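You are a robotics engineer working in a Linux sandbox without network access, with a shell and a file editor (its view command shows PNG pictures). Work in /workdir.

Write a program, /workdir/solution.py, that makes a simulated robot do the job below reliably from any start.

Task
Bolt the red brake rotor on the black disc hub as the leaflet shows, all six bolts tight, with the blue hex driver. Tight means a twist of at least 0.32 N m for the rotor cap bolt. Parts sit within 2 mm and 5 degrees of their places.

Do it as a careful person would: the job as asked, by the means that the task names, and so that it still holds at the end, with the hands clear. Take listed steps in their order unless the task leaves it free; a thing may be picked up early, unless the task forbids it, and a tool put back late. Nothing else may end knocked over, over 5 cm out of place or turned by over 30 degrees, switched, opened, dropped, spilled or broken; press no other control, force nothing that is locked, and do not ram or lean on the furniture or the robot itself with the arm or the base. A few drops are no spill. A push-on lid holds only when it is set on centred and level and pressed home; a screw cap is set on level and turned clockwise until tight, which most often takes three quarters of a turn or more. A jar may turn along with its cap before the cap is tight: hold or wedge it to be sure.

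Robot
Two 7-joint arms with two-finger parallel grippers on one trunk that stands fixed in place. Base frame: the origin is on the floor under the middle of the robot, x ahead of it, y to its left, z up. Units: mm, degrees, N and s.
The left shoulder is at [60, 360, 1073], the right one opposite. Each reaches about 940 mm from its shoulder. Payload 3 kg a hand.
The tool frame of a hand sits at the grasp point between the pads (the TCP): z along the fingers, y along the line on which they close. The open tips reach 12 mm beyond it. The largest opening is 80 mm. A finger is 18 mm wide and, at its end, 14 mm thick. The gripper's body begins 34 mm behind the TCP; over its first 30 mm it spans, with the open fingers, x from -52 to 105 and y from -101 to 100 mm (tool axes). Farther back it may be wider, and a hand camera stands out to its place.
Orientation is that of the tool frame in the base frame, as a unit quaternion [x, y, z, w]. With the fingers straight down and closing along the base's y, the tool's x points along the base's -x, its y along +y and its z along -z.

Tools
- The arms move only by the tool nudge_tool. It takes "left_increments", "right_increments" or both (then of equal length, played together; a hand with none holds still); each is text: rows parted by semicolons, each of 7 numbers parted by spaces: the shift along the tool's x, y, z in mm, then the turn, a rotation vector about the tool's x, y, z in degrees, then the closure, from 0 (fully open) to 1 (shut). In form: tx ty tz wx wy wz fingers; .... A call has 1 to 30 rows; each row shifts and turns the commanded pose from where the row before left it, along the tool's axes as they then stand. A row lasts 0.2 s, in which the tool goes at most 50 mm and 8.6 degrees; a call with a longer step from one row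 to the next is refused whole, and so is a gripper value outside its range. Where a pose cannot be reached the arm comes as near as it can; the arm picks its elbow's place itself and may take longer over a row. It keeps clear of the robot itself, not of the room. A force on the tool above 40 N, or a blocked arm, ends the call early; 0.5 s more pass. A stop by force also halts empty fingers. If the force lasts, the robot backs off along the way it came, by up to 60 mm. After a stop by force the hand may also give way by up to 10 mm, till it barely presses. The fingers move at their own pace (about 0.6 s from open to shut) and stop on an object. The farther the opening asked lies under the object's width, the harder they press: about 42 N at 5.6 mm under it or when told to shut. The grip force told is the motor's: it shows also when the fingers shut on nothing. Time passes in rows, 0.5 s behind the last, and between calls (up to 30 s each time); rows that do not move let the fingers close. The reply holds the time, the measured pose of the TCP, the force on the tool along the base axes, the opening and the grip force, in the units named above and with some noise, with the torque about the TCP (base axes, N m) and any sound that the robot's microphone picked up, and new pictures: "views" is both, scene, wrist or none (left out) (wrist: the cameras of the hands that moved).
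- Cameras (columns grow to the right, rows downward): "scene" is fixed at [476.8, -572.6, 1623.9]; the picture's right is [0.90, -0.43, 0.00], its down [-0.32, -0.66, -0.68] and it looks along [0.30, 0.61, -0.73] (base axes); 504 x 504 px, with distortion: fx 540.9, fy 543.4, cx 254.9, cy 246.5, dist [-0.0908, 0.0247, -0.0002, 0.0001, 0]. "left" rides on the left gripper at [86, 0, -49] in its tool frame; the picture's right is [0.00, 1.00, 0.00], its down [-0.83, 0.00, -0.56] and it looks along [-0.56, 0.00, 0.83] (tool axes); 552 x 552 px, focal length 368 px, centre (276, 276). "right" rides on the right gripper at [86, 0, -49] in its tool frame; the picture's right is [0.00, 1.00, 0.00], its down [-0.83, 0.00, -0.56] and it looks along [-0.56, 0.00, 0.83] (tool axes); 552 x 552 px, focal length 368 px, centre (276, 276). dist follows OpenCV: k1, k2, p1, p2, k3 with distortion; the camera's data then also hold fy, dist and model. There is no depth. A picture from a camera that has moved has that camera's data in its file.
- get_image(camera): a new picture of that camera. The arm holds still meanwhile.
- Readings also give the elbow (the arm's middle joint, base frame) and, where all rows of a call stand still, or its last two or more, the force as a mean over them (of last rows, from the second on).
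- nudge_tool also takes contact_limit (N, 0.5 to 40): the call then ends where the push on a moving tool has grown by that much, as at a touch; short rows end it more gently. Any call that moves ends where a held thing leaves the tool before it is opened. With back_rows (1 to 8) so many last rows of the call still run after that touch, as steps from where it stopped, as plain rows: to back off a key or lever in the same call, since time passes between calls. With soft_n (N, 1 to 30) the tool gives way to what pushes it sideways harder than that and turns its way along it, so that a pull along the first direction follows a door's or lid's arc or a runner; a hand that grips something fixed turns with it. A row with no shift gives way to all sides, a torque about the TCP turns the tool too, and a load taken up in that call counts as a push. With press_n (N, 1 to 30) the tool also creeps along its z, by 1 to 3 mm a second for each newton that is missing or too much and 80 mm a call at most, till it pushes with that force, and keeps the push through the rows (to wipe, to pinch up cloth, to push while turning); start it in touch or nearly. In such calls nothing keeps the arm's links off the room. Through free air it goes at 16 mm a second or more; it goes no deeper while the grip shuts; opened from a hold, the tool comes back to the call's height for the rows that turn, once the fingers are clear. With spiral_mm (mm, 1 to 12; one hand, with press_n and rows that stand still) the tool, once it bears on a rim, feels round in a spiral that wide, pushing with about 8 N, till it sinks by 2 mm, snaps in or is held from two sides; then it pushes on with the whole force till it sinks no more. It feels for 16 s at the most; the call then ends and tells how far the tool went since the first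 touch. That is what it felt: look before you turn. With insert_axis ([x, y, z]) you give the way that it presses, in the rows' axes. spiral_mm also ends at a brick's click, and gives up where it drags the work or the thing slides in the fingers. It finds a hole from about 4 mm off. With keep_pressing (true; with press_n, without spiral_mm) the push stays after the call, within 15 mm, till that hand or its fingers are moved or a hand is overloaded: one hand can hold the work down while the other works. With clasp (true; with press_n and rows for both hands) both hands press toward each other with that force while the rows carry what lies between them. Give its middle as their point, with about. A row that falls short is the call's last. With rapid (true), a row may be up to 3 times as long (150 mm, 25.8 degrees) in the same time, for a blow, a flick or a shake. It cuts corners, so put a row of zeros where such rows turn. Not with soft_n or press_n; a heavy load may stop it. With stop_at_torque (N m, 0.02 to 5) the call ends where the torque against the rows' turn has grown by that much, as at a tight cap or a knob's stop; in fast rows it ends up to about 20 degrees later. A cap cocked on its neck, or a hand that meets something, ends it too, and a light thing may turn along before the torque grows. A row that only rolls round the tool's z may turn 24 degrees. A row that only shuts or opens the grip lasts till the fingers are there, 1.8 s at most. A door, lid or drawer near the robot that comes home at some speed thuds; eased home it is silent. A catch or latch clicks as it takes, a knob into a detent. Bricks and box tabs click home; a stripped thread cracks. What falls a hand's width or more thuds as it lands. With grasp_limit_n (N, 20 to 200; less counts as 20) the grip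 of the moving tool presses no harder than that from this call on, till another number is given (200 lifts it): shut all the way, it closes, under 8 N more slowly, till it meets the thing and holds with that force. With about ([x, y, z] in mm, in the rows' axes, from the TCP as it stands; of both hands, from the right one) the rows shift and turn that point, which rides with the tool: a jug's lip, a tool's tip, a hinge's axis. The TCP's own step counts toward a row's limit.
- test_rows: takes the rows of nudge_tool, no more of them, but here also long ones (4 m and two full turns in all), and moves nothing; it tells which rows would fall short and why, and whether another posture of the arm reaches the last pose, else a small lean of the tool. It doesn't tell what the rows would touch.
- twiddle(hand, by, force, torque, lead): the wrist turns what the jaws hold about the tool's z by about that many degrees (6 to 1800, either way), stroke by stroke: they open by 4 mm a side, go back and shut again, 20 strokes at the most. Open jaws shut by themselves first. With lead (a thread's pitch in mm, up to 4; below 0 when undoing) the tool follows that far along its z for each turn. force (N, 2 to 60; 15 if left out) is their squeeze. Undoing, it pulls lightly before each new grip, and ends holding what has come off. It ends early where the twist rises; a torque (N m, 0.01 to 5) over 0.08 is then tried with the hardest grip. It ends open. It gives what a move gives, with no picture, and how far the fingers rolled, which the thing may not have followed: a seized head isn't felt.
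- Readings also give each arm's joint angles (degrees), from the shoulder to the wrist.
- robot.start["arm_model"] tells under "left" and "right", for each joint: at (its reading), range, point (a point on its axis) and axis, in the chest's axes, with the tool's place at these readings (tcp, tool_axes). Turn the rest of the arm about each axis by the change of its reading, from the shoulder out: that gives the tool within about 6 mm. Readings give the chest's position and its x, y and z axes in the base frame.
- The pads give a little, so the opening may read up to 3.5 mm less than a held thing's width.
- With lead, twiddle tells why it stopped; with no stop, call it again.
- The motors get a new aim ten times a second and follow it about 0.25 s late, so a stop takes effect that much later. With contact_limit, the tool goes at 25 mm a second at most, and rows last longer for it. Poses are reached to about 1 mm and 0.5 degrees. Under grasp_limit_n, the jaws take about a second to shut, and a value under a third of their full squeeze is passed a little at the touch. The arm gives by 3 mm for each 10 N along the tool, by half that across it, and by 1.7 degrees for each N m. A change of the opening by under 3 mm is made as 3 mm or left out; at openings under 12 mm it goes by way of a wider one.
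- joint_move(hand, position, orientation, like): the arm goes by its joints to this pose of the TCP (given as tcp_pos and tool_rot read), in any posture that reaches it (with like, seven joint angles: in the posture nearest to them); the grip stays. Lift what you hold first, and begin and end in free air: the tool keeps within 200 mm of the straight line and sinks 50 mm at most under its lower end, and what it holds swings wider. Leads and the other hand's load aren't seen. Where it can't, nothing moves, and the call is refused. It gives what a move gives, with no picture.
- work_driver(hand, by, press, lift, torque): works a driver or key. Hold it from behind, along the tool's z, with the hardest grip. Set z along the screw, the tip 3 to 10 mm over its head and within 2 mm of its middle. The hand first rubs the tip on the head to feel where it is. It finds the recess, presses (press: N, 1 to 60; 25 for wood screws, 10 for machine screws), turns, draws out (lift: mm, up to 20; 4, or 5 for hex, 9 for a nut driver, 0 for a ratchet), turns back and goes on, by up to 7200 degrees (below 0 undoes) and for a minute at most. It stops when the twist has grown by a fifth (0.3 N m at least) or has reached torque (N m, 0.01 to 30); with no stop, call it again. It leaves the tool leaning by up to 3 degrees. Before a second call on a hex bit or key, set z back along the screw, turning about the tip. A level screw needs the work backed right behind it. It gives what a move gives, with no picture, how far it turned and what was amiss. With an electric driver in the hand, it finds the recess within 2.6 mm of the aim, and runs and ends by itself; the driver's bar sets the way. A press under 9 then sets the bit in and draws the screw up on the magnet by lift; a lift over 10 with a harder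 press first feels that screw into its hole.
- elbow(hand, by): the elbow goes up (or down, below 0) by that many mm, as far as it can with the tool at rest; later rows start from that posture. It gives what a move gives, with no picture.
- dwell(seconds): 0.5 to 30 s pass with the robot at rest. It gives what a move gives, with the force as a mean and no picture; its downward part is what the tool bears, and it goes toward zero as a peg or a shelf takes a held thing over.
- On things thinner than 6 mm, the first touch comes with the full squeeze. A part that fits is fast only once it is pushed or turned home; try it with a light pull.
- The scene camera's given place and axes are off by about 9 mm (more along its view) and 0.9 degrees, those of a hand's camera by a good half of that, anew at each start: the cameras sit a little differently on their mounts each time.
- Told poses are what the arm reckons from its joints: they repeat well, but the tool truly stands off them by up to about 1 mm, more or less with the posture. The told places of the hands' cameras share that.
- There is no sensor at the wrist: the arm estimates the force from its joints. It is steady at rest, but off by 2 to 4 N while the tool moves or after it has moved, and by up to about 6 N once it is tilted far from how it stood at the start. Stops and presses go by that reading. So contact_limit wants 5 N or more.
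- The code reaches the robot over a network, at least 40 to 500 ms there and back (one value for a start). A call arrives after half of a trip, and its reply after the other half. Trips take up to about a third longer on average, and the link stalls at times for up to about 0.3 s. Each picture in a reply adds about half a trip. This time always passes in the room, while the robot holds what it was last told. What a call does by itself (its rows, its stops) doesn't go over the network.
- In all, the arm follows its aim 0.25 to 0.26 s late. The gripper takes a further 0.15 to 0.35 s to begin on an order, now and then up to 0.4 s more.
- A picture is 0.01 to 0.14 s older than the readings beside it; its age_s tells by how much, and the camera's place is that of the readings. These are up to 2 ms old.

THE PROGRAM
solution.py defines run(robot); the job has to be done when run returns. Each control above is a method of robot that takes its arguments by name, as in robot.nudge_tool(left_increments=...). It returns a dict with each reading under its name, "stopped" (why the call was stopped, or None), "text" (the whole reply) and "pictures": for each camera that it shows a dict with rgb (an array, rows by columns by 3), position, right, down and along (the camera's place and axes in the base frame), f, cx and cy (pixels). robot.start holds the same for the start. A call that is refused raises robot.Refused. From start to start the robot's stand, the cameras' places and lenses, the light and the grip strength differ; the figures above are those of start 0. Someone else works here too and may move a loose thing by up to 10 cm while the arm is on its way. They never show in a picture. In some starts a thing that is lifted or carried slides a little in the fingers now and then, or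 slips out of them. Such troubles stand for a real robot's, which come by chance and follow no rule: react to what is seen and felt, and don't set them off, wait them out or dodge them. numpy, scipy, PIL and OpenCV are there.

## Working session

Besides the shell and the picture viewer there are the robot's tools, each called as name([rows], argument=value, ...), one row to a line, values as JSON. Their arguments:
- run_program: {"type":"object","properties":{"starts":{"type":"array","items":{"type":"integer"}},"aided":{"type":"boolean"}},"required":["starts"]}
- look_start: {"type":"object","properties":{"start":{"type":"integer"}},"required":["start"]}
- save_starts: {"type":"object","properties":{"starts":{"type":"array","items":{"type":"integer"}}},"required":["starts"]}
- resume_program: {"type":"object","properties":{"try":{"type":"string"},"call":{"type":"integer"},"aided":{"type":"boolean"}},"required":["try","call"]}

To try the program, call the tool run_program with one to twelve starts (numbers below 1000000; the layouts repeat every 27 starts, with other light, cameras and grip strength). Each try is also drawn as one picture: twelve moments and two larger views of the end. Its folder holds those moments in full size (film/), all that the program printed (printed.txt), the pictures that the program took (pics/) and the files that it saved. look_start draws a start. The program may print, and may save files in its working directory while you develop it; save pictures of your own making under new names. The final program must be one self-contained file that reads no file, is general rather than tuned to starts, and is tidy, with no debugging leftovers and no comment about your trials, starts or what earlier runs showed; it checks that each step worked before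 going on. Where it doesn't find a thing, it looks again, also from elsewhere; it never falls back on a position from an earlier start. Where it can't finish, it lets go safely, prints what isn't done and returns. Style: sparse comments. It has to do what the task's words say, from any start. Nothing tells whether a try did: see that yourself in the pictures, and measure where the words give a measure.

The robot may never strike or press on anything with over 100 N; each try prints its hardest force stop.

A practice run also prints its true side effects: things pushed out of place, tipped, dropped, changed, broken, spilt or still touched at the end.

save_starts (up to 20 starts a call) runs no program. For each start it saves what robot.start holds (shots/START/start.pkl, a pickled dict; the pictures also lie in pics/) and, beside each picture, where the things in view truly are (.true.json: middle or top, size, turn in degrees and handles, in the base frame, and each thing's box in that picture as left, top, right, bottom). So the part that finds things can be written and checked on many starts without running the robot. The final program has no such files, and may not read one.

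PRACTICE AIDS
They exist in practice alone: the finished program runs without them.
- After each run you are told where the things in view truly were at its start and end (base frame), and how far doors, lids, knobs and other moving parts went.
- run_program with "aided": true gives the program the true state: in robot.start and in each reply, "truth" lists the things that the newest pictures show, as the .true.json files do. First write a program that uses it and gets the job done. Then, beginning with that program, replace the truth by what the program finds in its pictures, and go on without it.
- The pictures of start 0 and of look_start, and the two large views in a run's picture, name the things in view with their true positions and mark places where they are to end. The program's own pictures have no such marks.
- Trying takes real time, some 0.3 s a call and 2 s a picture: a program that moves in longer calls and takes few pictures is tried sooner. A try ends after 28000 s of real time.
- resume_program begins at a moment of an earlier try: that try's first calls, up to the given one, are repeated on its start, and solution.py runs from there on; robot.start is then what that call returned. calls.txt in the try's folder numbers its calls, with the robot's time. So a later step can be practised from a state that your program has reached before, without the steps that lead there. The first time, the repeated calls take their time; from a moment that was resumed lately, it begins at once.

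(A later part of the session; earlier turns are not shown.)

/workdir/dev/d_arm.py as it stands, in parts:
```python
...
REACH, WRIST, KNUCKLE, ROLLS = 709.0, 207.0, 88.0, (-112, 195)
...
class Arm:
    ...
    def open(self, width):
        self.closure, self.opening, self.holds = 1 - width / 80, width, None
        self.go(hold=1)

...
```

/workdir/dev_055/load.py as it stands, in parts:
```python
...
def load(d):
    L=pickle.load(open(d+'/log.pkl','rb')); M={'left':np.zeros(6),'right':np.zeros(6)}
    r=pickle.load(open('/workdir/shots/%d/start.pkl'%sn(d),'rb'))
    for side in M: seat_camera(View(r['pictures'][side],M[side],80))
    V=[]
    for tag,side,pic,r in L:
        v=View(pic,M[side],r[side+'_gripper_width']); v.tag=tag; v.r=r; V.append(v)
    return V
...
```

```bash
cd /workdir; awk '$1>=310 && $1<=470' runs/059_start219/trace.txt | cut -c1-230 | head -230
```

```text
 310  653.8     look 47 e [-0.31  0.95 -0.22] [ 0.18 -0.07 -0.07]
 310  653.8 seen rack <639.86 -200.48 826.92 y-0.04 t0.00> 0.85 moved [0.34 0.17 0.  ] tried 0
 310  653.8 seen bolt <639.92 -186.02 831.92 y0.00 t0.00> 0.85 moved [0.05 0.46 0.  ] tried 0
 311  655.7     r go 4 <639.90 -186.40 842.50 y-170.02 t0.16> e [-0.02 -0.38 -0.22] f [-1.00 2.40 1.50] tw 0.05 w 14.10 g 0.00  
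 312  658.5     r go 11 <639.80 -186.40 839.50 y-170.02 t0.16> e [0. 0. 0.] f [-0.20 0.50 -0.30] tw 0.06 w 14.10 g 0.20 stopped in row 10 (right hand): the force on the tool changed by as much as was asked; the commanded 
 313  660.1     r go 7 <639.80 -186.40 839.50 y-170.02 t0.16> e [0. 0. 0.] f [-0.40 0.70 -0.50] tw -0.00 w 14.10 g 0.10 stopped in row 5 (right hand): the force on the tool changed by as much as was asked; the commanded  
 313  660.1 felt [-0.12 -0.38 -0.22]
 314  661.1     r go 1 <639.80 -186.50 840.60 y-170.02 t0.16> e [ 0.  -0.1  0.3] f [0.00 -0.20 -0.80] tw -0.16 w 14.10 g 0.00  
 315  662.2     r go 1 <639.80 -186.50 840.60 y-170.02 t0.32> e [ 0.  -0.1  0.3] f [-0.30 0.50 0.30] tw -0.06 w 6.80 g 32.20  
 316  663.1     r go 1 <639.80 -186.50 840.60 y-170.02 t0.32> e [ 0.  -0.1  0.3] f [-0.30 0.50 0.20] tw -0.08 w 6.80 g 31.80  
 317  664.9     r go 5 <640.00 -186.30 853.10 y-170.02 t0.32> e [ 0.2  0.1 -0.2] f [1.30 1.40 0.60] tw -0.29 w 6.80 g 31.70  
 317  664.9 ===== take_bolt
 318  667.3     r go 18 <681.70 -108.80 978.50 y-136.46 t0.32> e [0. 0. 0.] f [-0.10 0.80 -0.20] tw -0.11 w 0.00 g 25.50 stopped in row 10 (right hand): the held thing left the tool; the commanded pose is now the measured 
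 318  667.3 ##### TROUBLE the bolt is not in the fingers
 318  667.3 ===== trouble
 321  669.0     l go 1 <400.00 400.20 1148.80 y179.89 t0.34> e [ 1.1 -0.3  0.1] f [0.00 1.60 -0.30] tw 0.06 w 26.80 g 0.00  
 322  669.9     l go 1 <400.50 399.60 1149.80 y179.89 t0.41> e [ 0.5 -0.4 -0.2] f [0.10 1.70 -0.40] tw 0.00 w 26.80 g 0.10  
 323  671.7     l go 1 <400.60 399.50 1149.90 y179.89 t0.36> e [ 0.6 -0.5 -0.1] f [0.30 1.50 -0.20] tw -0.01 w 68.20 g 0.10  
 324  672.8     r go 1 <681.70 -109.00 978.60 y-136.46 t0.32> e [ 0.  -0.2  0.1] f [-1.10 0.10 0.70] tw -0.06 w 14.10 g 0.10  
 325  675.8     r go 11 <399.40 -399.70 1149.70 y-179.89 t0.57> e [-0.6  0.3 -0.3] f [0.30 0.90 1.00] tw -0.20 w 14.10 g 0.00  
 326  677.5     r go 1 <400.20 -399.90 1150.80 y-179.89 t0.16> e [0.2 0.1 0.8] f [1.00 0.90 -0.30] tw -0.18 w 68.20 g 0.00  
 327  680.4     r go 11 <613.00 -65.00 1194.50 y-163.79 t0.16> e [-0.14  0.51 -0.94] f [1.00 0.30 0.00] tw -0.14 w 68.20 g 0.20  
 328  680.4     look 48 e [-0.14  0.51 -0.94] [-0.07  0.08  0.14]
 329  682.6     r go 6 <609.20 95.00 1195.90 y172.89 t0.16> e [ 0.08 -0.12  0.46] f [-0.20 2.90 0.80] tw 0.02 w 68.20 g 0.00  
 330  682.6     look 49 e [ 0.08 -0.12  0.46] [-0.05 -0.04 -0.08]
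 331  685.3     r go 8 <697.20 -60.00 1020.70 y-144.19 t14.86> e [ 0.4   0.49 -0.53] f [0.10 -1.00 -1.30] tw -0.08 w 68.20 g 0.00  
 332  685.3     look 50 e [ 0.4   0.49 -0.53] [ 0.01  0.17 -0.12]
 333  688.6     r go 11 <717.60 -20.50 1030.50 y145.92 t0.16> e [-0.96  0.13  0.2 ] f [0.90 0.40 0.90] tw -0.18 w 68.20 g 0.10  
 334  688.6     look 51 e [-0.96  0.13  0.2 ] [-0.03  0.18  0.03]
 335  693.9     r go 21 <744.80 -50.90 1030.40 y-64.17 t0.23> e [-0.06  0.1   0.1 ] f [0.00 1.40 0.80] tw -0.10 w 68.20 g 0.00  
 336  693.9     look 52 e [-0.06  0.1   0.1 ] [ 0.22 -0.05 -0.11]
 337  697.6     r go 13 <756.30 -26.80 1030.30 y15.98 t0.16> e [ 0.52 -0.2   0.  ] f [-0.70 2.10 0.20] tw -0.11 w 68.20 g 0.10  
 338  697.6     look 53 e [ 0.52 -0.2   0.  ] [0.08 0.2  0.13]
 338  697.6 hunted <736.77 -30.10 930.81 y-27.32 t0.37>
 338  697.6 cal [ 3.42  1.79 -2.24 -0.37  0.86  0.13] [0.84 0.77 0.71 0.76]
 338  697.6 rotor <736.82 -30.11 932.14 y-30.25 t0.00>
 339  706.3     r go 26 <572.60 -184.10 1073.90 y-173.46 t0.26> e [-0.64  0.46 -0.17] f [0.20 0.50 0.10] tw -0.26 w 68.20 g 0.10  
 340  706.3     look 54 e [-0.64  0.46 -0.17] [ 0.2  -0.01 -0.03]
 341  708.6     r go 6 <554.90 -223.20 957.60 y-164.20 t14.94> e [-0.27 -0.24 -0.93] f [0.10 -0.80 1.80] tw -0.12 w 68.20 g 0.00  
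 342  708.6     look 55 e [-0.27 -0.24 -0.93] [-0.16  0.07  0.21]
 343  711.9     r go 11 <598.30 -172.40 976.00 y145.56 t0.16> e [ 0.6  -0.1  -0.28] f [1.40 0.60 1.80] tw -0.06 w 68.20 g 0.00  
 344  711.9     look 56 e [ 0.6  -0.1  -0.28] [ 0.01 -0.11  0.06]
 345  716.6     r go 18 <625.60 -247.40 976.20 y-104.54 t0.11> e [-0.15 -0.06 -0.08] f [-0.80 1.80 1.00] tw -0.09 w 68.20 g 0.00  
 346  716.6     look 57 e [-0.15 -0.06 -0.08] [-0.08  0.06 -0.  ]
 346  716.6 rack <640.94 -199.91 826.68 y-0.06 t0.00>
 347  720.2     r go 12 <592.90 -208.40 1135.00 y-176.22 t0.36> e [-0.7  -0.41  0.93] f [-0.10 1.30 -0.60] tw -0.21 w 68.20 g 0.10  
 348  720.2     look 58 e [-0.7  -0.41  0.93] [ 0.31 -0.05  0.13]
 349  722.4     r go 6 <600.00 -51.30 1133.80 y162.05 t0.23> e [ 0.57 -0.31 -0.27] f [-0.60 -1.40 0.20] tw -0.18 w 68.20 g 0.10  
 350  722.4     look 59 e [ 0.57 -0.31 -0.27] [-0.11  0.14 -0.15]
 351  726.5     r go 15 <757.80 -246.70 1017.20 y-99.33 t0.23> e [ 0.17 -0.26  0.27] f [-0.30 -0.50 1.10] tw -0.22 w 68.20 g 0.00  
 352  726.5     look 60 e [ 0.17 -0.26  0.27] [ 0.22 -0.14 -0.19]
 353  729.6     r go 10 <741.90 -233.40 1017.60 y-159.02 t0.11> e [ 0.4  -0.09  0.67] f [0.80 -0.30 0.80] tw -0.14 w 68.20 g 0.10  
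 354  729.6     look 61 e [ 0.4  -0.09  0.67] [ 0.06 -0.05  0.11]
 354  729.6 handle <750.07 -220.80 922.63 y-90.26 t0.00> 0.98
 354  729.6 driver <750.07 -220.80 922.63 y-90.26 t0.00>
 354  729.6 ===== survey
 355  733.3     r go 11 <627.20 -44.40 1023.90 y131.33 t0.26> e [ 0.27  0.09 -0.55] f [0.60 0.90 1.20] tw -0.05 w 68.20 g 0.00  
 356  733.3     look 62 e [ 0.27  0.09 -0.55] [-0.21  0.1   0.13]
 357  736.3     r go 10 <596.90 -133.60 1024.20 y-168.86 t0.41> e [ 0.07 -0.2  -0.25] f [0.40 0.80 0.30] tw -0.11 w 68.20 g 0.10  
 358  736.3     look 63 e [ 0.07 -0.2  -0.25] [-0.16 -0.25 -0.22]
 359  740.0     r go 13 <691.40 -208.90 1024.70 y-88.87 t0.11> e [ 0.39 -0.05  0.25] f [-1.50 -0.20 0.70] tw -0.11 w 68.20 g 0.00  
 360  740.0     look 64 e [ 0.39 -0.05  0.25] [-0.08  0.16 -0.19]
 361  743.3     r go 11 <777.50 -144.90 1024.30 y-18.64 t0.11> e [-0.29  0.21 -0.15] f [-1.40 -1.10 0.80] tw -0.10 w 68.20 g 0.00  
 362  743.3     look 65 e [-0.29  0.21 -0.15] [-0.08  0.16  0.1 ]
 362  743.3 aims [[260 -100 20] [260 -70 0] [260 -40 0] [200 -10 0] [200 20 0] [200 50 0] [200 80 0] [260 110 0] [260 140 0] [260 170 0]]
 363  750.6     r go 30 <652.70 -17.20 980.60 y108.59 t19.64> e [-0.42 -0.09  0.18] f [-1.10 1.20 2.10] tw -0.12 w 68.20 g 0.20  
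 364  752.3     r go 4 <649.90 -21.40 955.50 y100.60 t20.21> e [-0.57 -0.42 -0.73] f [0.30 1.20 1.40] tw -0.10 w 68.20 g 0.00  
 365  752.3     look 66 e [-0.57 -0.42 -0.73] [-0.15 -0.13  0.24]
 366  756.5     r go 16 <645.20 -137.20 937.10 y-169.33 t0.36> e [ 0.17  0.03 -0.1 ] f [0.30 -0.90 0.90] tw -0.15 w 68.20 g 0.10  
 367  756.5     look 67 e [ 0.17  0.03 -0.1 ] [ 0.14 -0.21  0.09]
 368  760.8     r go 16 <675.70 -159.10 937.10 y-79.61 t0.23> e [-0.1  -0.68 -0.1 ] f [-0.40 -0.20 0.60] tw -0.01 w 68.20 g 0.10  
 369  760.8     look 68 e [-0.1  -0.68 -0.1 ] [ 0.2   0.21 -0.09]
 370  764.9     r go 15 <730.20 -121.00 986.30 y10.55 t0.00> e [ 0.04  0.54 -0.52] f [-1.30 0.20 -0.60] tw 0.00 w 68.20 g 0.10  
 371  764.9     look 69 e [ 0.04  0.54 -0.52] [0.04 0.07 0.09]
 371  764.9 glint [ 671.01 -132.44  820.68] 0.34269905 score 22.56 [ 669.51 -131.56  815.69] [-0.01 -0.    1.  ]
 372  764.9 retrieve 13 True [<671.38 -131.26 829.63 y-170.54 t22.00> <641.25 -267.96 847.11 y-100.00 t21.61>]
 373  770.8     r go 1 <730.20 -121.00 986.30 y10.44 t0.00> e [ 0.02  0.27 -0.26] f [-1.40 0.30 -0.50] tw -0.01 w 17.20 g 0.10  
 374  777.4     r go 29 <664.20 -132.10 848.70 y-170.36 t22.31> e [0.21 0.39 0.53] f [-0.20 1.80 0.30] tw -0.28 w 17.20 g 0.00  
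 375  779.3     r go 6 <671.90 -131.00 832.80 y-170.36 t22.31> e [0.52 0.26 0.17] f [-1.40 0.60 1.00] tw -0.05 w 17.20 g 0.00  
 376  780.6     r go 3 <672.00 -131.20 829.60 y-170.36 t22.31> e [ 0.62  0.06 -0.03] f [-0.20 0.00 1.80] tw -0.08 w 17.20 g 0.00  
 377  781.9     r go 3 <672.10 -131.30 829.70 y-170.56 t21.89> e [ 0.72 -0.04  0.07] f [-1.50 1.20 0.90] tw -0.00 w 17.20 g 0.00  
 378  783.3     r go 3 <671.10 -130.60 829.80 y-170.56 t21.89> e [-0.28  0.66  0.17] f [-0.60 0.40 1.00] tw -0.09 w 17.20 g 0.00  
 379  784.4     r go 1 <671.10 -130.60 829.80 y-170.56 t21.89> e [-0.14  0.33  0.09] f [-0.20 0.50 1.00] tw -0.07 w 7.00 g 31.70  
 380  785.3     r go 1 <671.10 -130.60 829.80 y-170.56 t21.89> e [-0.14  0.33  0.09] f [-0.40 0.40 1.10] tw -0.08 w 7.00 g 32.00  
 381  787.0     r go 5 <663.60 -132.10 848.40 y-170.56 t22.00> e [-0.27  0.09  0.14] f [0.90 0.20 1.70] tw -0.32 w 7.00 g 32.40  
 382  792.8     r go 25 <641.10 -260.80 857.40 y-99.84 t21.55> e [-0.16  0.16  0.29] f [0.20 -1.00 1.00] tw 0.07 w 7.00 g 32.10  
 383  797.5     r go 26 <640.60 -261.70 847.80 y-99.84 t21.55> e [0. 0. 0.] f [0.50 0.10 -0.10] tw 0.06 w 7.00 g 31.90 stopped in row 20 (right hand): the force on the tool changed by as much as was asked; the commanded 
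 384  799.2     r go 13 <640.70 -261.70 847.80 y-99.84 t21.55> e [0. 0. 0.] f [0.50 0.10 -0.10] tw 0.05 w 7.00 g 31.80 stopped in row 4 (right hand): the force on the tool changed by as much as was asked; the commanded  
 384  799.2 flat [-0.55  6.26  0.69]
 385  800.9     r go 5 <641.40 -268.00 849.90 y-100.11 t21.66> e [ 0.15 -0.04 -0.4 ] f [0.70 0.40 0.00] tw -0.30 w 7.00 g 32.80  
 386  803.6     r go 10 <641.30 -268.30 843.80 y-100.11 t21.66> e [ 0.05 -0.34  0.  ] f [0.30 0.00 1.10] tw 0.02 w 7.00 g 32.10  
 386  803.6 peck [0. 0.] 4.00
 387  804.9     r go 1 <641.40 -268.30 843.90 y-100.11 t21.66> e [ 0.15 -0.34  0.1 ] f [0.10 0.10 1.10] tw 0.02 w 17.20 g 0.10  
 388  807.6     r go 10 <639.40 -284.00 885.10 y-100.11 t21.66> e [ 0.76  0.68 -0.62] f [-1.60 -0.30 -0.40] tw -0.30 w 17.20 g 0.10  
 389  809.0     r go 1 <638.90 -283.90 885.30 y-100.28 t21.81> e [ 0.26  0.78 -0.42] f [-0.10 0.70 -0.60] tw -0.05 w 67.80 g 0.00  
 389  809.0 ===== recover_bolt
 390  814.2     r go 22 <628.10 -44.10 1024.10 y130.97 t0.36> e [ 1.17  0.39 -0.35] f [-0.20 -0.40 0.90] tw -0.19 w 67.80 g 0.00  
 391  814.2     look 70 e [ 1.17  0.39 -0.35] [ 0.07  0.5  -0.28]
 392  817.2     r go 10 <598.00 -133.50 1024.70 y-168.75 t0.11> e [ 1.17 -0.1   0.25] f [0.60 0.80 0.40] tw -0.13 w 67.80 g 0.00  
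 393  817.2     look 71 e [ 1.17 -0.1   0.25] [ 0.17  0.1  -0.06]
 394  820.9     r go 13 <691.90 -208.80 1024.40 y-88.79 t0.26> e [ 0.89  0.05 -0.05] f [-0.40 0.50 1.30] tw -0.10 w 67.80 g 0.00  
 395  820.9     look 72 e [ 0.89  0.05 -0.05] [-0.1   0.24 -0.13]
 396  824.1     r go 11 <777.50 -144.50 1024.00 y-18.53 t0.26> e [-0.29  0.61 -0.45] f [-0.30 0.90 -0.30] tw -0.04 w 67.80 g 0.10  
 397  824.1     look 73 e [-0.29  0.61 -0.45] [-0.11 -0.12  0.21]
 397  824.1 aims [[200 -100 0] [140 -70 20] [140 -40 0] [140 -10 0] [140 20 0] [140 50 0] [140 80 20] [200 110 0] [140 140 0] [200 170 0]]
 398  831.6     r go 30 <650.40 -237.90 982.80 y104.54 t0.11> e [ 0.48 -0.57  0.33] f [1.20 0.50 0.30] tw -0.04 w 67.80 g 0.00  
 399  833.3     r go 5 <641.90 -244.10 949.30 y89.11 t0.16> e [ 0.5 -0.6  0.1] f [0.10 0.10 0.60] tw -0.13 w 67.80 g 0.00  
 400  833.3     look 74 e [ 0.5 -0.6  0.1] [0.11 0.08 0.26]
 401  837.8     r go 17 <648.60 -269.90 899.40 y178.74 t0.34> e [ 0.43  0.16 -0.17] f [1.20 1.60 0.60] tw -0.15 w 67.80 g 0.10  
 402  837.8     look 75 e [ 0.43  0.16 -0.17] [-0.02 -0.22 -0.06]
 403  842.4     r go 18 <640.80 -285.70 897.60 y-91.20 t19.95> e [ 0.26  0.21 -0.44] f [0.80 -0.40 -0.80] tw -0.09 w 67.80 g 0.00  
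 404  842.4     look 76 e [ 0.26  0.21 -0.44] [ 0.08 -0.14 -0.08]
 405  847.1     r go 18 <667.40 -265.40 948.00 y8.72 t0.36> e [ 0.43  0.45 -1.2 ] f [0.90 1.20 0.30] tw -0.02 w 67.80 g 0.10  
 406  847.1     look 77 e [ 0.43  0.45 -1.2 ] [-0.3   0.17 -0.16]
 406  847.1 glint [ 640.86 -269.91  832.68] 0.23040089 score 8.77 [ 641.06 -269.6   832.58] [ 0.01  0.   -1.  ]
 407  847.1 retrieve 214 False [<639.89 -269.90 841.32 y14.00 t40.00> <660.78 -349.93 813.60 y-90.00 t15.00>]
 408  857.4     r go 1 <667.30 -265.40 948.10 y8.72 t0.36> e [ 0.12  0.22 -0.5 ] f [1.00 1.20 0.40] tw -0.02 w 16.90 g 0.10  
 409  862.0     r go 13 <627.50 -273.60 856.90 y14.26 t40.17> e [ 0.09 -0.59  0.26] f [0.80 1.00 0.50] tw -0.22 w 16.90 g 0.10  
 410  863.9     r go 6 <640.00 -269.60 843.80 y14.26 t40.17> e [ 0.11  0.3  -0.52] f [-0.10 1.70 2.10] tw -0.02 w 16.90 g 0.00  
 411  866.0     r go 10 <640.00 -269.80 842.40 y14.26 t40.17> e [0. 0. 0.] f [0.00 1.00 3.00] tw -0.11 w 16.90 g 0.00 stopped in row 6 (right hand): the force on the tool changed by as much as was asked; the commanded  
 412  867.6     r go 7 <639.80 -269.80 842.40 y14.12 t40.18> e [0. 0. 0.] f [0.10 0.60 3.00] tw -0.09 w 16.90 g 0.10 stopped in row 4 (right hand): the force on the tool changed by as much as was asked; the commanded  
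 412  867.6 felt [-0.09  0.1   1.08]
 413  868.5     r go 1 <639.90 -269.80 842.40 y14.26 t40.17> e [ 0.1  0.  -0.4] f [0.00 0.60 3.00] tw -0.07 w 16.90 g 0.00  
 414  869.8     r go 1 <640.00 -269.80 842.50 y13.94 t39.86> e [ 0.2  0.  -0.3] f [0.20 0.90 1.70] tw -0.13 w 7.00 g 31.70  
 415  870.8     r go 1 <640.00 -269.80 842.50 y13.94 t39.86> e [ 0.2  0.  -0.3] f [0.20 1.00 1.60] tw -0.13 w 7.00 g 32.50  
 416  872.5     r go 5 <627.90 -273.10 858.20 y13.94 t39.86> e [ 0.63 -0.2   0.12] f [0.60 1.00 1.30] tw -0.43 w 6.60 g 31.40  
 417  876.6     r go 30 <581.10 -338.40 982.00 y-31.68 t25.70> e [0. 0. 0.] f [0.50 1.10 0.20] tw -0.02 w 6.60 g 31.90  OUT OF REACH
 418  883.4     r go 30 <590.70 -339.20 951.90 y-40.03 t24.46> e [-2.91  1.01 -3.02] f [0.30 0.40 1.30] tw 0.02 w 6.60 g 31.70  
 419  890.3     r go 30 <600.70 -340.50 924.40 y-47.52 t23.53> e [-5.43  1.52 -3.44] f [-0.70 0.80 1.30] tw 0.01 w 6.60 g 31.50  
 420  897.2     r go 30 <608.30 -340.70 897.80 y-55.59 t23.48> e [-10.34   3.13  -2.97] f [1.00 1.00 0.80] tw -0.12 w 6.60 g 32.30  
 421  904.7     r go 30 <618.00 -341.40 872.00 y-63.67 t23.38> e [-13.16   4.24  -1.69] f [-0.50 0.40 2.00] tw -0.06 w 6.60 g 31.60  
 422  910.6     r go 30 <627.00 -341.00 851.50 y-70.46 t23.75> e [0. 0. 0.] f [1.40 2.90 1.40] tw -0.18 w 0.00 g 25.40 stopped in row 26 (right hand): the held thing left the tool; the commanded pose is now the measured 
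 422  910.6 ##### TROUBLE the fallen part is not in the fingers
 422  910.6 ===== trouble
 425  912.2     l go 1 <400.70 399.40 1149.80 y179.89 t0.36> e [ 0.1 -0.1 -0.1] f [-0.20 0.70 -0.30] tw -0.22 w 68.20 g 0.10  
 426  913.1     l go 1 <400.00 400.10 1149.60 y179.89 t0.36> e [ 0.   0.1 -0.4] f [0.00 0.70 -0.10] tw -0.19 w 68.20 g 0.20  
 427  914.1     l go 1 <399.90 400.10 1149.60 y179.89 t0.36> e [-0.1  0.1 -0.4] f [-0.10 0.80 -0.20] tw -0.19 w 68.20 g 0.10  
 428  916.1     r go 1 <625.80 -340.60 850.20 y-70.46 t23.75> e [-1.2  0.4 -1.3] f [1.00 2.50 0.90] tw -0.03 w 16.90 g 0.00  
 429  917.2     r go 18 <618.00 -347.50 870.50 y-70.50 t23.81> e [0. 0. 0.] f [0.30 -0.70 -0.50] tw -0.13 w 16.90 g 0.00  OUT OF REACH
 430  918.5     r go 1 <618.10 -347.30 870.70 y-70.50 t23.81> e [0.1 0.2 0.2] f [-0.30 0.20 0.90] tw -0.19 w 67.80 g 0.10  
 431  919.4     r go 17 <611.40 -352.10 887.20 y-70.86 t24.37> e [0. 0. 0.] f [0.90 0.50 1.00] tw -0.15 w 67.80 g 0.00  OUT OF REACH
 432  919.4     look 78 e [0. 0. 0.] [0.12 0.03 0.01]
 433  920.7     r go 20 <606.40 -354.40 897.20 y-70.79 t24.58> e [0. 0. 0.] f [0.80 0.50 0.60] tw -0.27 w 67.80 g 0.10  OUT OF REACH
 434  920.7     look 79 e [0. 0. 0.] [-0.   0.1  0. ]
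 435  922.0     r go 14 <602.10 -357.50 905.90 y-70.90 t24.93> e [0. 0. 0.] f [-0.30 -1.00 0.00] tw -0.22 w 67.80 g 0.10  OUT OF REACH
 436  922.0     look 80 e [0. 0. 0.] [ 0.06 -0.01  0.08]
 437  923.3     r go 14 <598.10 -360.10 914.40 y-70.69 t25.17> e [0. 0. 0.] f [-0.10 0.10 0.10] tw -0.17 w 67.80 g 0.00  OUT OF REACH
 438  923.3     look 81 e [0. 0. 0.] [ 0.04  0.12 -0.03]
 439  924.6     r go 15 <593.30 -363.00 924.50 y-71.11 t25.78> e [0. 0. 0.] f [0.40 0.50 -0.30] tw -0.15 w 67.80 g 0.00  OUT OF REACH
 440  924.6     look 82 e [0. 0. 0.] [0.05 0.11 0.01]
 440  924.6 ##### TROUBLE the rotor was not found
 440  924.6 ===== trouble
 443  926.6     l go 1 <399.90 400.30 1149.60 y179.89 t0.36> e [0.  0.2 0. ] f [-0.40 1.70 -0.40] tw 0.10 w 68.20 g 0.00  
 444  927.5     l go 1 <399.90 400.40 1149.50 y179.89 t0.34> e [-0.1  0.4 -0.5] f [-0.30 1.70 -0.80] tw 0.12 w 68.20 g 0.10  
 445  928.4     l go 1 <399.90 400.40 1149.60 y179.89 t0.34> e [-0.1  0.4 -0.4] f [-0.40 1.70 -0.60] tw 0.12 w 68.20 g 0.00  
 446  929.4     r go 1 <593.40 -363.10 924.40 y-71.04 t25.73> e [ 0.1 -0.1 -0.1] f [0.70 0.70 0.20] tw -0.15 w 67.80 g 0.10  
 447  930.3     r go 16 <588.30 -365.80 932.90 y-70.99 t25.99> e [0. 0. 0.] f [-0.10 -0.20 1.10] tw -0.27 w 67.80 g 0.10  OUT OF REACH
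 448  931.2     r go 1 <588.60 -365.70 933.00 y-71.00 t25.85> e [0.3 0.1 0.1] f [0.00 -0.50 0.80] tw -0.22 w 67.80 g 0.10  
 449  932.1     r go 16 <584.30 -368.20 940.10 y-71.32 t26.32> e [0. 0. 0.] f [-0.50 1.30 -0.40] tw -0.27 w 67.80 g 0.00  OUT OF REACH
 450  932.1     look 83 e [0. 0. 0.] [0.14 0.09 0.1 ]
 451  933.4     r go 19 <579.80 -371.00 949.60 y-71.07 t26.98> e [0. 0. 0.] f [0.30 0.70 -0.30] tw -0.05 w 67.80 g 0.10  OUT OF REACH
 452  933.4     look 84 e [0. 0. 0.] [-0.    0.06 -0.04]
 453  934.7     r go 12 <575.00 -372.80 957.50 y-71.63 t27.18> e [0. 0. 0.] f [0.20 -0.40 1.40] tw -0.21 w 67.80 g 0.00  OUT OF REACH
 454  934.7     look 85 e [0. 0. 0.] [0.04 0.15 0.08]
 455  936.0     r go 13 <570.60 -374.60 964.90 y-71.42 t27.77> e [0. 0. 0.] f [0.00 1.60 0.80] tw -0.17 w 67.80 g 0.10  OUT OF REACH
 456  936.0     look 86 e [0. 0. 0.] [ 0.08  0.13 -0.02]
 457  937.3     r go 14 <565.60 -377.50 973.50 y-71.97 t27.96> e [0. 0. 0.] f [-0.70 0.80 -0.40] tw -0.21 w 67.80 g 0.00  OUT OF REACH
 458  937.3     look 87 e [0. 0. 0.] [0.03 0.1  0.1 ]
 458  937.3 ##### TROUBLE the rotor was not found
 458  937.3 ===== trouble
 461  939.2     l go 1 <400.40 400.30 1150.50 y179.89 t0.34> e [ 0.5 -0.1  0.9] f [-0.20 1.10 -0.50] tw -0.18 w 68.20 g 0.00  
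 462  940.2     l go 1 <400.00 399.70 1150.60 y-179.66 t0.34> e [ 0.  -0.3  0.6] f [-1.30 1.10 0.20] tw -0.16 w 68.20 g 0.00  
 463  941.1     l go 1 <400.20 399.80 1150.30 y-179.66 t0.26> e [ 0.2 -0.2  0.3] f [-0.90 0.80 -0.10] tw -0.05 w 68.20 g 0.00  
 464  942.0     r go 1 <565.50 -377.20 973.60 y-71.97 t27.96> e [-0.1  0.3  0.1] f [-0.20 1.40 0.40] tw -0.28 w 67.80 g 0.10  
 465  943.0     r go 15 <561.80 -379.70 979.40 y-71.89 t28.35> e [0. 0. 0.] f [-0.20 0.00 -0.20] tw -0.23 w 67.80 g 0.00  OUT OF REACH
 466  943.9     r go 1 <562.10 -379.00 979.60 y-71.81 t28.43> e [0.3 0.7 0.2] f [-0.30 0.10 -1.40] tw -0.33 w 67.80 g 0.10  
 467  945.0     r go 15 <557.50 -380.90 986.90 y-71.78 t28.60> e [0. 0. 0.] f [0.80 1.00 0.30] tw -0.22 w 67.80 g 0.00  OUT OF REACH
 468  945.0     look 88 e [0. 0. 0.] [0.05 0.09 0.04]
 469  946.4     r go 18 <557.60 -370.20 991.80 y-74.39 t28.39> e [0. 0. 0.] f [-0.10 1.00 -1.30] tw -0.13 w 67.80 g 0.00  OUT OF REACH
 470  946.4     look 89 e [0. 0. 0.] [-0.02  0.01  0.06]
```

```bash
cd /workdir; sed -n 415,432p runs/059_start219/calls.txt | cut -c1-400; grep -c "OUT OF REACH" runs/05[69]*/trace.txt; python3 - <<'E'
import pickle
s=pickle.load(open('shots/0/start.pkl','rb'))
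for k,v in s['arm_model']['right'].items():
    print(k, v)
E
```

```text
415 870.8 s nudge_tool
416 872.5 s nudge_tool
417 876.6 s nudge_tool
418 883.4 s nudge_tool
419 890.3 s nudge_tool
420 897.2 s nudge_tool
421 904.7 s nudge_tool
422 910.6 s nudge_tool
423 910.8 s get_image
424 911.2 s get_image
425 912.2 s nudge_tool
426 913.1 s nudge_tool
427 914.1 s nudge_tool
428 916.1 s nudge_tool
429 917.2 s nudge_tool
430 918.5 s nudge_tool
431 919.4 s nudge_tool
432 919.6 s get_image
runs/056_start200/trace.txt:0
runs/056_start201/trace.txt:0
runs/056_start202/trace.txt:0
runs/056_start203/trace.txt:0
runs/056_start204/trace.txt:0
runs/056_start205/trace.txt:0
runs/056_start206/trace.txt:0
runs/056_start207/trace.txt:0
runs/056_start208/trace.txt:0
runs/056_start209/trace.txt:0
runs/056_start210/trace.txt:0
runs/056_start211/trace.txt:0
runs/059_start212/trace.txt:0
runs/059_start213/trace.txt:0
runs/059_start214/trace.txt:0
runs/059_start215/trace.txt:0
runs/059_start216/trace.txt:0
runs/059_start217/trace.txt:0
runs/059_start218/trace.txt:0
runs/059_start219/trace.txt:221
runs/059_start220/trace.txt:0
runs/059_start221/trace.txt:0
runs/059_start222/trace.txt:0
runs/059_start223/trace.txt:0
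at [7.75, -13.0, 7.64, 117.58, 1.78, 75.3, 14.77]
range [[-164.0, 164.0], [-99.0, 99.0], [-164.0, 164.0], [6.0, 174.0], [-164.0, 164.0], [-33.0, 179.0], [-209.0, 119.0]]
point [[60.0, -360.0, 0.0], [60.0, -360.0, 0.0], [-10.4, -369.6, 307.9], [67.0, -348.0, 326.3], [445.8, -245.6, 308.7], [445.8, -245.6, 308.7], [530.9, -223.2, 201.7]]
axis [[0.0, 0.0, 1.0], [-0.1349, 0.9909, 0.0], [-0.2229, -0.0303, 0.9744], [-0.262, 0.9646, -0.0299], [0.9355, 0.2463, -0.2535], [-0.2545, 0.9671, 0.0001], [0.0002, 0.0002, -1.0]]
slides [False, False, False, False, False, False, False]
tcp [531.0, -223.2, 101.7]
tool_axes [[-1.0, 0.0004, -0.0002], [0.0004, 1.0, 0.0002], [0.0002, 0.0002, -1.0]]
```

```bash
cd /workdir; cat runs/059_start215/printed.txt | cut -c1-200; awk '$1>=160 && $1<=260' runs/059_start215/trace.txt | cut -c1-200 | grep -v "  look " | head -130
```

```text
take_driver: the driver is not in the fingers
at call 172 292.2
return_driver: the driver is not in the fingers
at call 665 1324.1
recover_driver: the fallen part is not in the fingers
at call 785 1556.5
recover_driver: the driver was not found
at call 1172 2317.1
recover_driver: the fallen part is not in the fingers
at call 1320 2596.5
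recover_driver: the right hand was stopped in row 1 (right hand): the force on the tool passed its limit at 40 N (the readings are from after the stop); the commanded pose is now the measured one
at call 1391 2751.2
recover_driver: the right hand was stopped in row 1 (right hand): the force on the tool passed its limit at 40 N (the readings are from after the stop); the commanded pose is now the measured one
at call 1439 2834.2
recover_driver: the right hand was stopped in row 1 (right hand): the force on the tool passed its limit at 40 N (the readings are from after the stop); the commanded pose is now the measured one
at call 1487 2916.2
recover_driver: the right hand was stopped in row 1 (right hand): the force on the tool passed its limit at 40 N (the readings are from after the stop); the commanded pose is now the measured one
at call 1535 2998.5
The six bolts are tight, but the driver may not be back in its block.
 160  273.9     r go 8 <631.10 59.90 950.10 y149.26 t0.16> e [0. 0. 0.] f [-1.30 1.90 2.60] tw 0.02 w 6.80 g 33.80 stopped in row 6 (right hand): the force on the tool changed by as much as was asked;
 161  275.8     r go 6 <631.20 59.80 950.10 y149.40 t0.26> e [0. 0. 0.] f [-2.20 1.50 2.20] tw 0.08 w 6.80 g 34.00 stopped in row 6 (right hand): the force on the tool changed by as much as was asked;
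 161  275.8 depth 2.97 [-0.83  1.09 -2.99] <0.53 0.01 8.51 y149.43 t0.00>
 162  277.0     r go 1 <631.90 58.60 950.10 y149.40 t0.26> e [ 0.7 -1.2  0. ] f [-0.90 -0.70 1.80] tw -0.03 w 13.80 g 0.10  
 163  278.8     r go 6 <633.10 57.70 972.70 y149.51 t0.26> e [ 1.2 -0.9  0.6] f [-0.50 -0.30 -1.30] tw -0.12 w 13.80 g 0.00  
 164  280.0     r go 3 <633.00 57.60 972.50 y149.40 t0.26> e [ 0.97 -1.11  0.41] f [-0.60 -0.50 -1.30] tw -0.12 w 13.80 g 0.10  
 165  280.0 seen rotor <650.00 47.98 931.75 y-30.02 t0.00> 0.74 moved [-0.52  0.18  0.16] tried 0
 165  280.0 seen bolt <630.85 59.92 941.75 y0.00 t0.00> 0.88 moved [-0.7  -0.05  0.  ] tried 0
 165  280.0 ===== start_bolt
 166  281.3     r go 1 <633.10 57.40 972.30 y149.40 t0.32> e [ 0.59 -0.75  0.  ] f [-0.50 -1.00 1.40] tw -0.11 w 39.80 g 0.10  
 167  286.0     r go 20 <800.30 -170.80 965.00 y-90.16 t0.26> e [ 0.74 -0.77  1.88] f [0.70 -0.30 0.90] tw 0.04 w 39.80 g 0.10  
 168  286.0 seen driver <799.85 -170.73 923.12 y-90.12 t0.00> 0.99 moved [ 0.29 -0.7   0.  ] tried 0
 169  288.5     r go 9 <800.40 -170.30 924.50 y-90.16 t0.26> e [0.55 0.43 1.38] f [0.90 0.60 2.40] tw 0.00 w 39.80 g 0.10  
 170  289.7     r go 1 <800.40 -170.30 924.70 y-90.16 t0.16> e [0.55 0.43 1.58] f [0.40 0.50 2.80] tw -0.01 w 17.00 g 33.60  
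 171  290.5     r go 1 <800.40 -170.30 924.70 y-90.16 t0.16> e [0.55 0.43 1.58] f [0.50 0.60 2.60] tw 0.01 w 17.00 g 34.00  
 172  292.2     r go 14 <800.40 -170.30 955.10 y-90.16 t0.26> e [0. 0. 0.] f [-0.60 -1.30 -0.30] tw 0.04 w 0.00 g 26.60 stopped in row 7 (right hand): the held thing left the tool; the commanded pose 
 172  292.2 ##### TROUBLE the driver is not in the fingers
 172  292.2 ===== trouble
 175  293.3     l go 1 <400.70 399.80 1150.40 y179.66 t0.11> e [ 0.2 -0.1  0.5] f [-0.90 0.80 1.20] tw 0.02 w 26.80 g 0.10  
 176  294.1     l go 1 <400.70 399.80 1150.40 y179.66 t0.11> e [ 0.7 -0.2  0.4] f [-0.90 1.00 1.00] tw 0.01 w 26.80 g 0.10  
 177  295.8     l go 1 <400.70 399.80 1150.40 y179.66 t0.11> e [ 0.7 -0.2  0.4] f [-1.10 1.10 1.10] tw 0.01 w 68.50 g 0.10  
 178  296.9     r go 1 <800.40 -170.40 954.80 y-90.16 t0.26> e [ 0.  -0.1 -0.3] f [-0.70 -1.10 -0.10] tw 0.05 w 40.00 g 0.10  
 179  300.3     r go 13 <399.30 -399.50 1149.50 y179.89 t0.26> e [-0.7  0.5 -0.5] f [0.70 -0.70 1.90] tw -0.03 w 40.00 g 0.00  
 180  301.5     r go 1 <399.50 -399.20 1149.60 y179.89 t0.11> e [-0.5  0.8 -0.4] f [0.60 -1.20 1.90] tw 0.09 w 68.00 g 0.10  
 181  304.5     r go 12 <535.30 -4.30 1196.00 y-155.40 t0.11> e [0.68 0.79 0.43] f [0.60 -1.70 0.10] tw 0.00 w 68.00 g 0.10  
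 183  306.4     r go 6 <523.50 155.40 1196.40 y-178.97 t0.11> e [0.47 0.09 0.83] f [-0.20 -1.10 0.70] tw -0.10 w 68.00 g 0.10  
 185  308.8     r go 8 <617.10 12.70 1013.70 y-135.55 t15.00> e [0.81 0.32 0.35] f [1.00 -0.60 1.10] tw 0.00 w 68.00 g 0.00  
 187  311.7     r go 11 <631.80 54.70 1022.30 y154.35 t0.11> e [-0.02 -0.35 -0.12] f [0.60 -1.30 1.30] tw -0.12 w 68.00 g 0.20  
 189  316.6     r go 21 <662.60 29.00 1022.30 y-55.44 t0.26> e [ 0.23  0.03 -0.12] f [-0.10 -0.30 0.10] tw 0.04 w 68.00 g 0.20  
 191  319.8     r go 12 <669.60 54.60 1021.90 y24.60 t0.23> e [ 0.08 -0.13 -0.52] f [-0.50 -0.20 1.70] tw 0.00 w 68.00 g 0.10  
 192  319.8 hunted <650.11 47.86 931.17 y32.62 t0.26>
 192  319.8 cal [ 3.97 -2.54  7.08 -0.17 -0.41 -0.38] [0.83 0.84 0.70 0.67]
 192  319.8 rotor <650.25 47.92 931.96 y30.05 t0.00>
 193  328.0     r go 27 <573.20 -184.80 1075.00 y-173.58 t0.11> e [-0.03 -0.3   0.91] f [0.50 -0.70 0.70] tw 0.14 w 68.00 g 0.00  
 195  330.1     r go 6 <604.20 -177.50 958.70 y-161.43 t15.04> e [-0.31 -0.17  0.15] f [-0.30 -0.80 1.90] tw 0.02 w 68.00 g 0.00  
 197  333.0     r go 11 <644.70 -124.00 976.40 y148.53 t0.11> e [0.41 0.48 0.1 ] f [-0.30 -0.80 0.90] tw -0.08 w 68.00 g 0.10  
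 199  337.3     r go 18 <676.70 -197.60 976.30 y-101.20 t0.26> e [ 0.42  0.33 -0.  ] f [0.40 -0.50 2.00] tw -0.05 w 68.00 g 0.00  
 200  337.3 rack <690.02 -150.14 826.70 y-0.06 t0.00>
 201  340.9     r go 13 <643.40 -164.60 1133.60 y-173.58 t0.16> e [ 0.16 -0.11 -0.49] f [0.60 -1.20 0.20] tw -0.02 w 68.00 g 0.00  
 203  342.8     r go 6 <647.50 -5.40 1133.90 y164.13 t0.23> e [ 0.28  0.09 -0.19] f [0.70 -0.70 1.20] tw -0.02 w 68.00 g 0.20  
 205  346.6     r go 15 <808.30 -197.00 1024.60 y-96.16 t0.11> e [ 0.54 -0.19 -0.35] f [-0.40 -0.50 1.60] tw 0.03 w 68.00 g 0.00  
 207  349.4     r go 10 <791.30 -184.30 1025.30 y-155.99 t0.23> e [0.31 0.22 0.35] f [0.20 -0.90 1.70] tw -0.17 w 68.00 g 0.10  
 208  349.4 handle <803.49 -173.09 922.57 y89.18 t0.00> 0.74
 208  349.4 driver <803.49 -173.09 922.57 y89.18 t0.00>
 208  349.4 ===== survey
 209  351.0     r go 1 <791.30 -184.40 1025.20 y-155.87 t0.23> e [0.16 0.01 0.08] f [0.10 -0.70 1.60] tw -0.14 w 40.00 g 0.00  
 210  354.0     r go 12 <803.90 -173.30 962.60 y-90.81 t0.26> e [ 0.41 -0.21  0.03] f [0.50 -0.80 1.20] tw -0.12 w 40.00 g 0.10  
 211  354.0 seen driver <803.77 -174.00 922.57 y89.24 t0.00> 0.87 moved [ 0.28 -0.91  0.  ] tried 0
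 212  356.5     r go 9 <804.10 -174.10 922.50 y-90.89 t0.23> e [ 0.33 -0.1  -0.07] f [-0.10 -0.60 3.10] tw -0.00 w 40.00 g 0.10  
 213  357.9     r go 1 <803.30 -173.80 922.90 y-90.81 t0.16> e [-0.47  0.2   0.33] f [-1.20 -1.60 2.70] tw -0.04 w 17.00 g 34.10  
 214  358.7     r go 1 <803.30 -173.80 922.90 y-90.81 t0.11> e [-0.47  0.2   0.33] f [-1.50 -1.70 2.70] tw -0.04 w 17.00 g 34.40  
 215  362.1     r go 14 <803.80 -174.30 987.00 y-90.81 t0.26> e [ 0.03 -0.3   0.43] f [0.70 -1.00 -0.10] tw 0.02 w 17.00 g 33.90  
 216  362.1 seen driver <803.51 -174.96 986.51 y89.20 t0.15> 0.69 moved [-0.29 -0.66 -0.49] tried 0
 216  362.1 seen driver <803.56 -174.28 987.64 y89.17 t4.14> 0.94 moved [0.05 0.69 1.13] tried 0
 216  362.1 seen driver <803.54 -174.95 987.59 y89.21 t2.35> 0.88 moved [-0.02 -0.68 -0.06] tried 0
 216  362.1 driver <0.66 0.25 -0.59 y-180.00 t2.77> [ -4.18   2.85 112.98]
 216  362.1 ===== take_driver
 217  367.4     r go 22 <650.20 30.80 1072.90 y38.17 t0.11> e [-0.43  0.03 -0.04] f [-1.00 -0.20 0.80] tw -0.03 w 17.00 g 34.00  
 218  368.6     r go 3 <650.60 31.00 1062.20 y38.07 t0.11> e [-0.03  0.23 -0.74] f [0.20 -1.20 2.30] tw 0.10 w 17.00 g 33.70  
 219  370.4     r go 6 <662.60 31.20 1063.00 y37.56 t0.11> e [-0.12 -0.15  0.06] f [-0.40 -1.80 1.20] tw -0.11 w 17.00 g 33.90  
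 220  370.4 seen rotor <650.25 47.68 932.38 y-29.94 t0.00> 0.80 moved [ 0.   -0.24  0.41] tried 0
 220  370.4 seen driver <662.80 31.13 1063.07 y-142.34 t2.78> 0.80 moved [-0.47 -0.28 -0.52] tried 0
 220  370.4 seen driver <662.75 31.11 1062.91 y-142.33 t2.39> 0.82 moved [-0.05 -0.02 -0.16] tried 0
 220  370.4 seen driver <662.74 31.10 1062.91 y-142.33 t2.40> 0.82 moved [-0.01 -0.    0.01] tried 0
 220  370.4 driver <0.05 0.16 0.09 y180.00 t2.40> [ -4.39   1.87 113.69]
 221  374.3     r go 17 <663.10 30.50 1046.10 y37.56 t0.11> e [0. 0. 0.] f [1.30 0.00 2.80] tw 0.09 w 17.00 g 33.80 stopped in row 15 (right hand): the force on the tool changed by as much as was aske
 222  375.6     r go 5 <663.20 30.60 1046.10 y37.56 t0.11> e [0. 0. 0.] f [1.30 -0.50 2.40] tw 0.09 w 17.00 g 34.10 stopped in row 4 (right hand): the force on the tool changed by as much as was asked
 222  375.6 felt tip [-0.23 -0.31  0.45]
 223  377.1     r go 4 <663.20 30.70 1059.50 y38.17 t0.11> e [-0.29 -0.   -0.19] f [-0.40 -1.30 -0.60] tw -0.14 w 17.00 g 33.50  
 224  378.8     r go 6 <651.50 29.70 1058.60 y38.54 t0.23> e [ 0.08 -0.19 -0.51] f [0.50 -1.00 0.70] tw -0.02 w 17.00 g 33.90  
 225  378.8 seen rotor <650.22 47.68 931.80 y-29.93 t0.00> 0.78 moved [-0.03 -0.   -0.58] tried 0
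 225  378.8 seen driver <651.59 29.59 1058.47 y-141.39 t2.27> 0.86 moved [-0.06 -0.02  0.  ] tried 0
 225  378.8 seen driver <651.58 29.59 1058.47 y-141.39 t2.22> 0.86 moved [-0.01  0.    0.  ] tried 0
 225  378.8 seen driver <651.58 29.59 1058.47 y-141.39 t2.22> 0.86 moved [-0. -0.  0.] tried 0
 225  378.8 driver <-0.01 0.14 0.13 y180.00 t2.34> [ -4.47   1.41 113.73]
 226  380.3     r go 3 <651.40 29.80 1058.70 y38.54 t0.23> e [-0.34  0.22  0.67] f [0.60 -0.90 0.80] tw -0.01 w 17.00 g 33.60  
 227  381.5     r go 3 <652.40 29.50 1058.00 y38.07 t0.23> e [ 0.66 -0.08 -0.03] f [0.40 -0.40 1.10] tw -0.09 w 17.00 g 34.20  
 228  382.7     r go 3 <651.80 30.00 1058.60 y37.92 t0.26> e [0.06 0.42 0.57] f [0.00 -0.40 0.80] tw -0.17 w 17.00 g 33.60  
 229  387.5     r roll 18 <647.30 29.70 1052.40 y98.03 t0.26> e [ 0.2  -0.45 -5.91] f [-0.70 -0.80 4.50] tw 0.03 w 17.00 g 34.10  
 229  387.5 stroke 10.00 10.07 False
 230  391.7     r roll 17 <652.30 29.40 1060.90 y37.92 t0.16> e [ 0.56 -0.41 -7.92] f [1.00 -0.20 1.80] tw -0.06 w 17.00 g 33.40  
 231  392.5     r go 1 <652.20 29.80 1063.00 y38.43 t0.11> e [ 0.28  0.17 -0.53] f [1.10 -1.40 1.10] tw -0.06 w 17.00 g 34.20  
 232  394.1     r go 5 <664.20 30.10 1063.00 y37.92 t0.16> e [ 0.38 -0.06 -0.53] f [-0.30 -1.30 1.10] tw 0.08 w 17.00 g 34.00  
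 233  394.1 seen rotor <650.09 47.91 932.15 y-29.92 t0.00> 0.80 moved [-0.13  0.24  0.35] tried 0
 233  394.1 seen driver <664.37 30.08 1063.04 y-142.06 t2.56> 0.80 moved [0.09 0.09 0.17] tried 0
 233  394.1 seen driver <664.36 30.07 1063.01 y-142.06 t2.50> 0.80 moved [-0.02 -0.01 -0.03] tried 0
 233  394.1 seen driver <664.36 30.07 1063.01 y-142.06 t2.48> 0.80 moved [-0.   -0.   -0.01] tried 0
 233  394.1 driver <0.10 0.12 -0.01 y180.00 t2.26> [ -4.3    0.95 113.61]
 234  397.8     r go 17 <664.20 30.30 1046.10 y37.92 t0.16> e [0. 0. 0.] f [1.30 -2.30 3.50] tw 0.01 w 17.00 g 33.70 stopped in row 14 (right hand): the force on the tool changed by as much as was ask
 235  399.2     r go 6 <664.10 30.40 1046.10 y37.92 t0.16> e [0. 0. 0.] f [1.30 -2.20 3.40] tw 0.01 w 17.00 g 33.40 stopped in row 4 (right hand): the force on the tool changed by as much as was asked
 235  399.2 felt tip [0.   0.41 0.71]
 236  400.5     r go 4 <663.40 30.00 1059.80 y37.45 t0.36> e [-0.57  0.31  0.03] f [0.20 -0.60 -1.30] tw 0.05 w 17.00 g 34.00  
 237  402.5     r go 6 <652.00 28.20 1058.60 y37.92 t0.41> e [ 0.24 -1.15 -0.51] f [0.80 -0.70 0.50] tw -0.12 w 17.00 g 34.00  
 238  402.5 seen rotor <650.39 47.55 931.92 y-29.95 t0.00> 0.79 moved [ 0.3  -0.36 -0.23] tried 0
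 238  402.5 seen driver <651.93 28.01 1058.24 y-142.03 t1.89> 0.83 moved [-0.22 -0.16  0.  ] tried 0
 238  402.5 seen driver <651.93 28.01 1058.24 y-142.03 t1.92> 0.81 moved [-0.01 -0.01  0.  ] tried 0
 238  402.5 seen driver <651.93 28.01 1058.24 y-142.03 t1.91> 0.81 moved [0. 0. 0.] tried 0
 238  402.5 driver <-0.18 0.11 0.35 y180.00 t2.27> [ -4.64   0.73 113.96]
 239  404.0     r go 3 <651.80 28.70 1058.30 y37.92 t0.36> e [-0.65 -0.32 -0.08] f [0.70 -1.70 1.30] tw -0.06 w 17.00 g 34.00  
 240  405.3     r go 3 <651.70 29.10 1058.60 y37.92 t0.36> e [-0.75  0.08  0.22] f [0.70 -1.80 1.30] tw -0.05 w 17.00 g 34.40  
 241  406.5     r go 3 <652.60 29.50 1058.40 y38.43 t0.16> e [0.15 0.48 0.02] f [0.50 -1.20 1.20] tw -0.07 w 17.00 g 33.60  
 242  411.2     r roll 18 <648.30 30.10 1051.90 y98.03 t0.16> e [ 0.35 -0.2  -6.49] f [-1.10 -2.50 4.60] tw -0.04 w 17.00 g 33.20  
 242  411.2 stroke 10.00 9.22 False
 243  415.4     r roll 17 <653.00 29.50 1061.40 y38.03 t0.46> e [ 0.46  0.23 -7.49] f [-0.10 -0.60 0.60] tw -0.01 w 17.00 g 33.40  
 244  416.6     r go 3 <652.20 29.40 1056.30 y38.03 t0.00> e [-0.25  0.38 -1.3 ] f [-0.10 -0.20 0.90] tw 0.06 w 17.00 g 34.60  
 245  417.8     r go 3 <652.00 29.10 1057.10 y38.03 t0.00> e [-0.45  0.08 -0.5 ] f [0.10 -0.40 1.10] tw 0.06 w 17.00 g 34.30  
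 246  419.0     r go 3 <652.10 29.00 1056.90 y38.54 t0.00> e [-0.35 -0.02 -0.7 ] f [0.20 -0.40 0.90] tw 0.02 w 17.00 g 34.30  
 247  423.8     r roll 18 <648.60 30.20 1051.10 y98.03 t0.16> e [ 0.72  0.13 -6.5 ] f [-2.50 -1.80 6.00] tw -0.00 w 17.00 g 33.90  
 247  423.8 stroke 9.22 8.42 False
 248  427.9     r roll 17 <653.30 28.60 1059.20 y37.81 t0.26> e [ 0.85 -0.42 -8.9 ] f [0.00 -1.20 0.40] tw -0.02 w 17.00 g 33.70  
 249  429.1     r go 3 <653.00 29.20 1056.20 y38.28 t0.16> e [ 0.55  0.18 -0.6 ] f [1.20 -0.60 1.60] tw -0.07 w 17.00 g 33.60  
 250  430.3     r go 3 <653.40 28.30 1057.00 y38.28 t0.16> e [ 0.95 -0.72  0.2 ] f [0.10 -0.10 0.80] tw -0.07 w 17.00 g 33.90  
 251  431.5     r go 3 <653.00 29.20 1056.90 y38.28 t0.16> e [0.55 0.18 0.1 ] f [-0.20 -0.30 1.30] tw -0.07 w 17.00 g 33.80  
 252  436.3     r roll 18 <648.00 29.70 1052.00 y98.03 t0.16> e [-0.15 -0.46 -4.86] f [-0.30 -1.30 3.40] tw 0.01 w 17.00 g 34.00  
 252  436.3 stroke 8.42 9.31 False
 253  440.4     r roll 17 <652.20 29.50 1060.00 y37.81 t0.16> e [-0.54  0.4  -7.35] f [0.20 -2.50 0.70] tw 0.00 w 17.00 g 33.70  
 254  441.1     r go 1 <652.50 29.10 1064.80 y38.28 t0.00> e [-0.1  -0.07  0.92] f [1.30 -1.00 0.20] tw -0.09 w 17.00 g 34.10  
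 255  442.7     r go 5 <664.80 29.70 1064.10 y37.70 t0.16> e [0.27 0.11 0.22] f [0.20 -0.90 0.20] tw 0.06 w 17.00 g 34.20  
 256  442.7 seen rotor <650.31 48.14 932.30 y-29.96 t0.00> 0.80 moved [-0.08  0.59  0.39] tried 0
 256  442.7 seen driver <664.99 29.71 1064.26 y-142.29 t2.39> 0.82 moved [0.27 0.21 0.51] tried 0
 256  442.7 seen driver <664.98 29.71 1064.22 y-142.29 t2.34> 0.82 moved [-0.01 -0.   -0.04] tried 0
 256  442.7 seen driver <664.98 29.71 1064.22 y-142.29 t2.33> 0.82 moved [-0. -0. -0.] tried 0
 256  442.7 driver <0.15 0.10 -0.12 y180.00 t2.21> [ -4.22   0.53 113.5 ]
 257  446.9     r go 18 <664.90 29.70 1046.10 y37.70 t0.16> e [0. 0. 0.] f [1.40 -1.10 2.80] tw -0.11 w 17.00 g 34.30 stopped in row 16 (right hand): the force on the tool changed by as much as was as
 258  448.3     r go 6 <664.90 29.70 1046.10 y37.70 t0.16> e [0. 0. 0.] f [1.10 -0.80 2.60] tw -0.10 w 17.00 g 34.20 stopped in row 4 (right hand): the force on the tool changed by as much as was aske
 258  448.3 felt tip [0.3  0.66 0.69]
 259  449.7     r go 4 <663.30 29.70 1058.90 y37.70 t0.49> e [-1.01  0.52 -0.82] f [0.80 -0.80 -0.80] tw -0.12 w 17.00 g 34.30  
 260  451.5     r go 6 <650.80 29.30 1058.90 y38.18 t0.57> e [-1.36  0.1  -0.2 ] f [1.70 -0.60 0.70] tw -0.01 w 17.00 g 34.50  
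```

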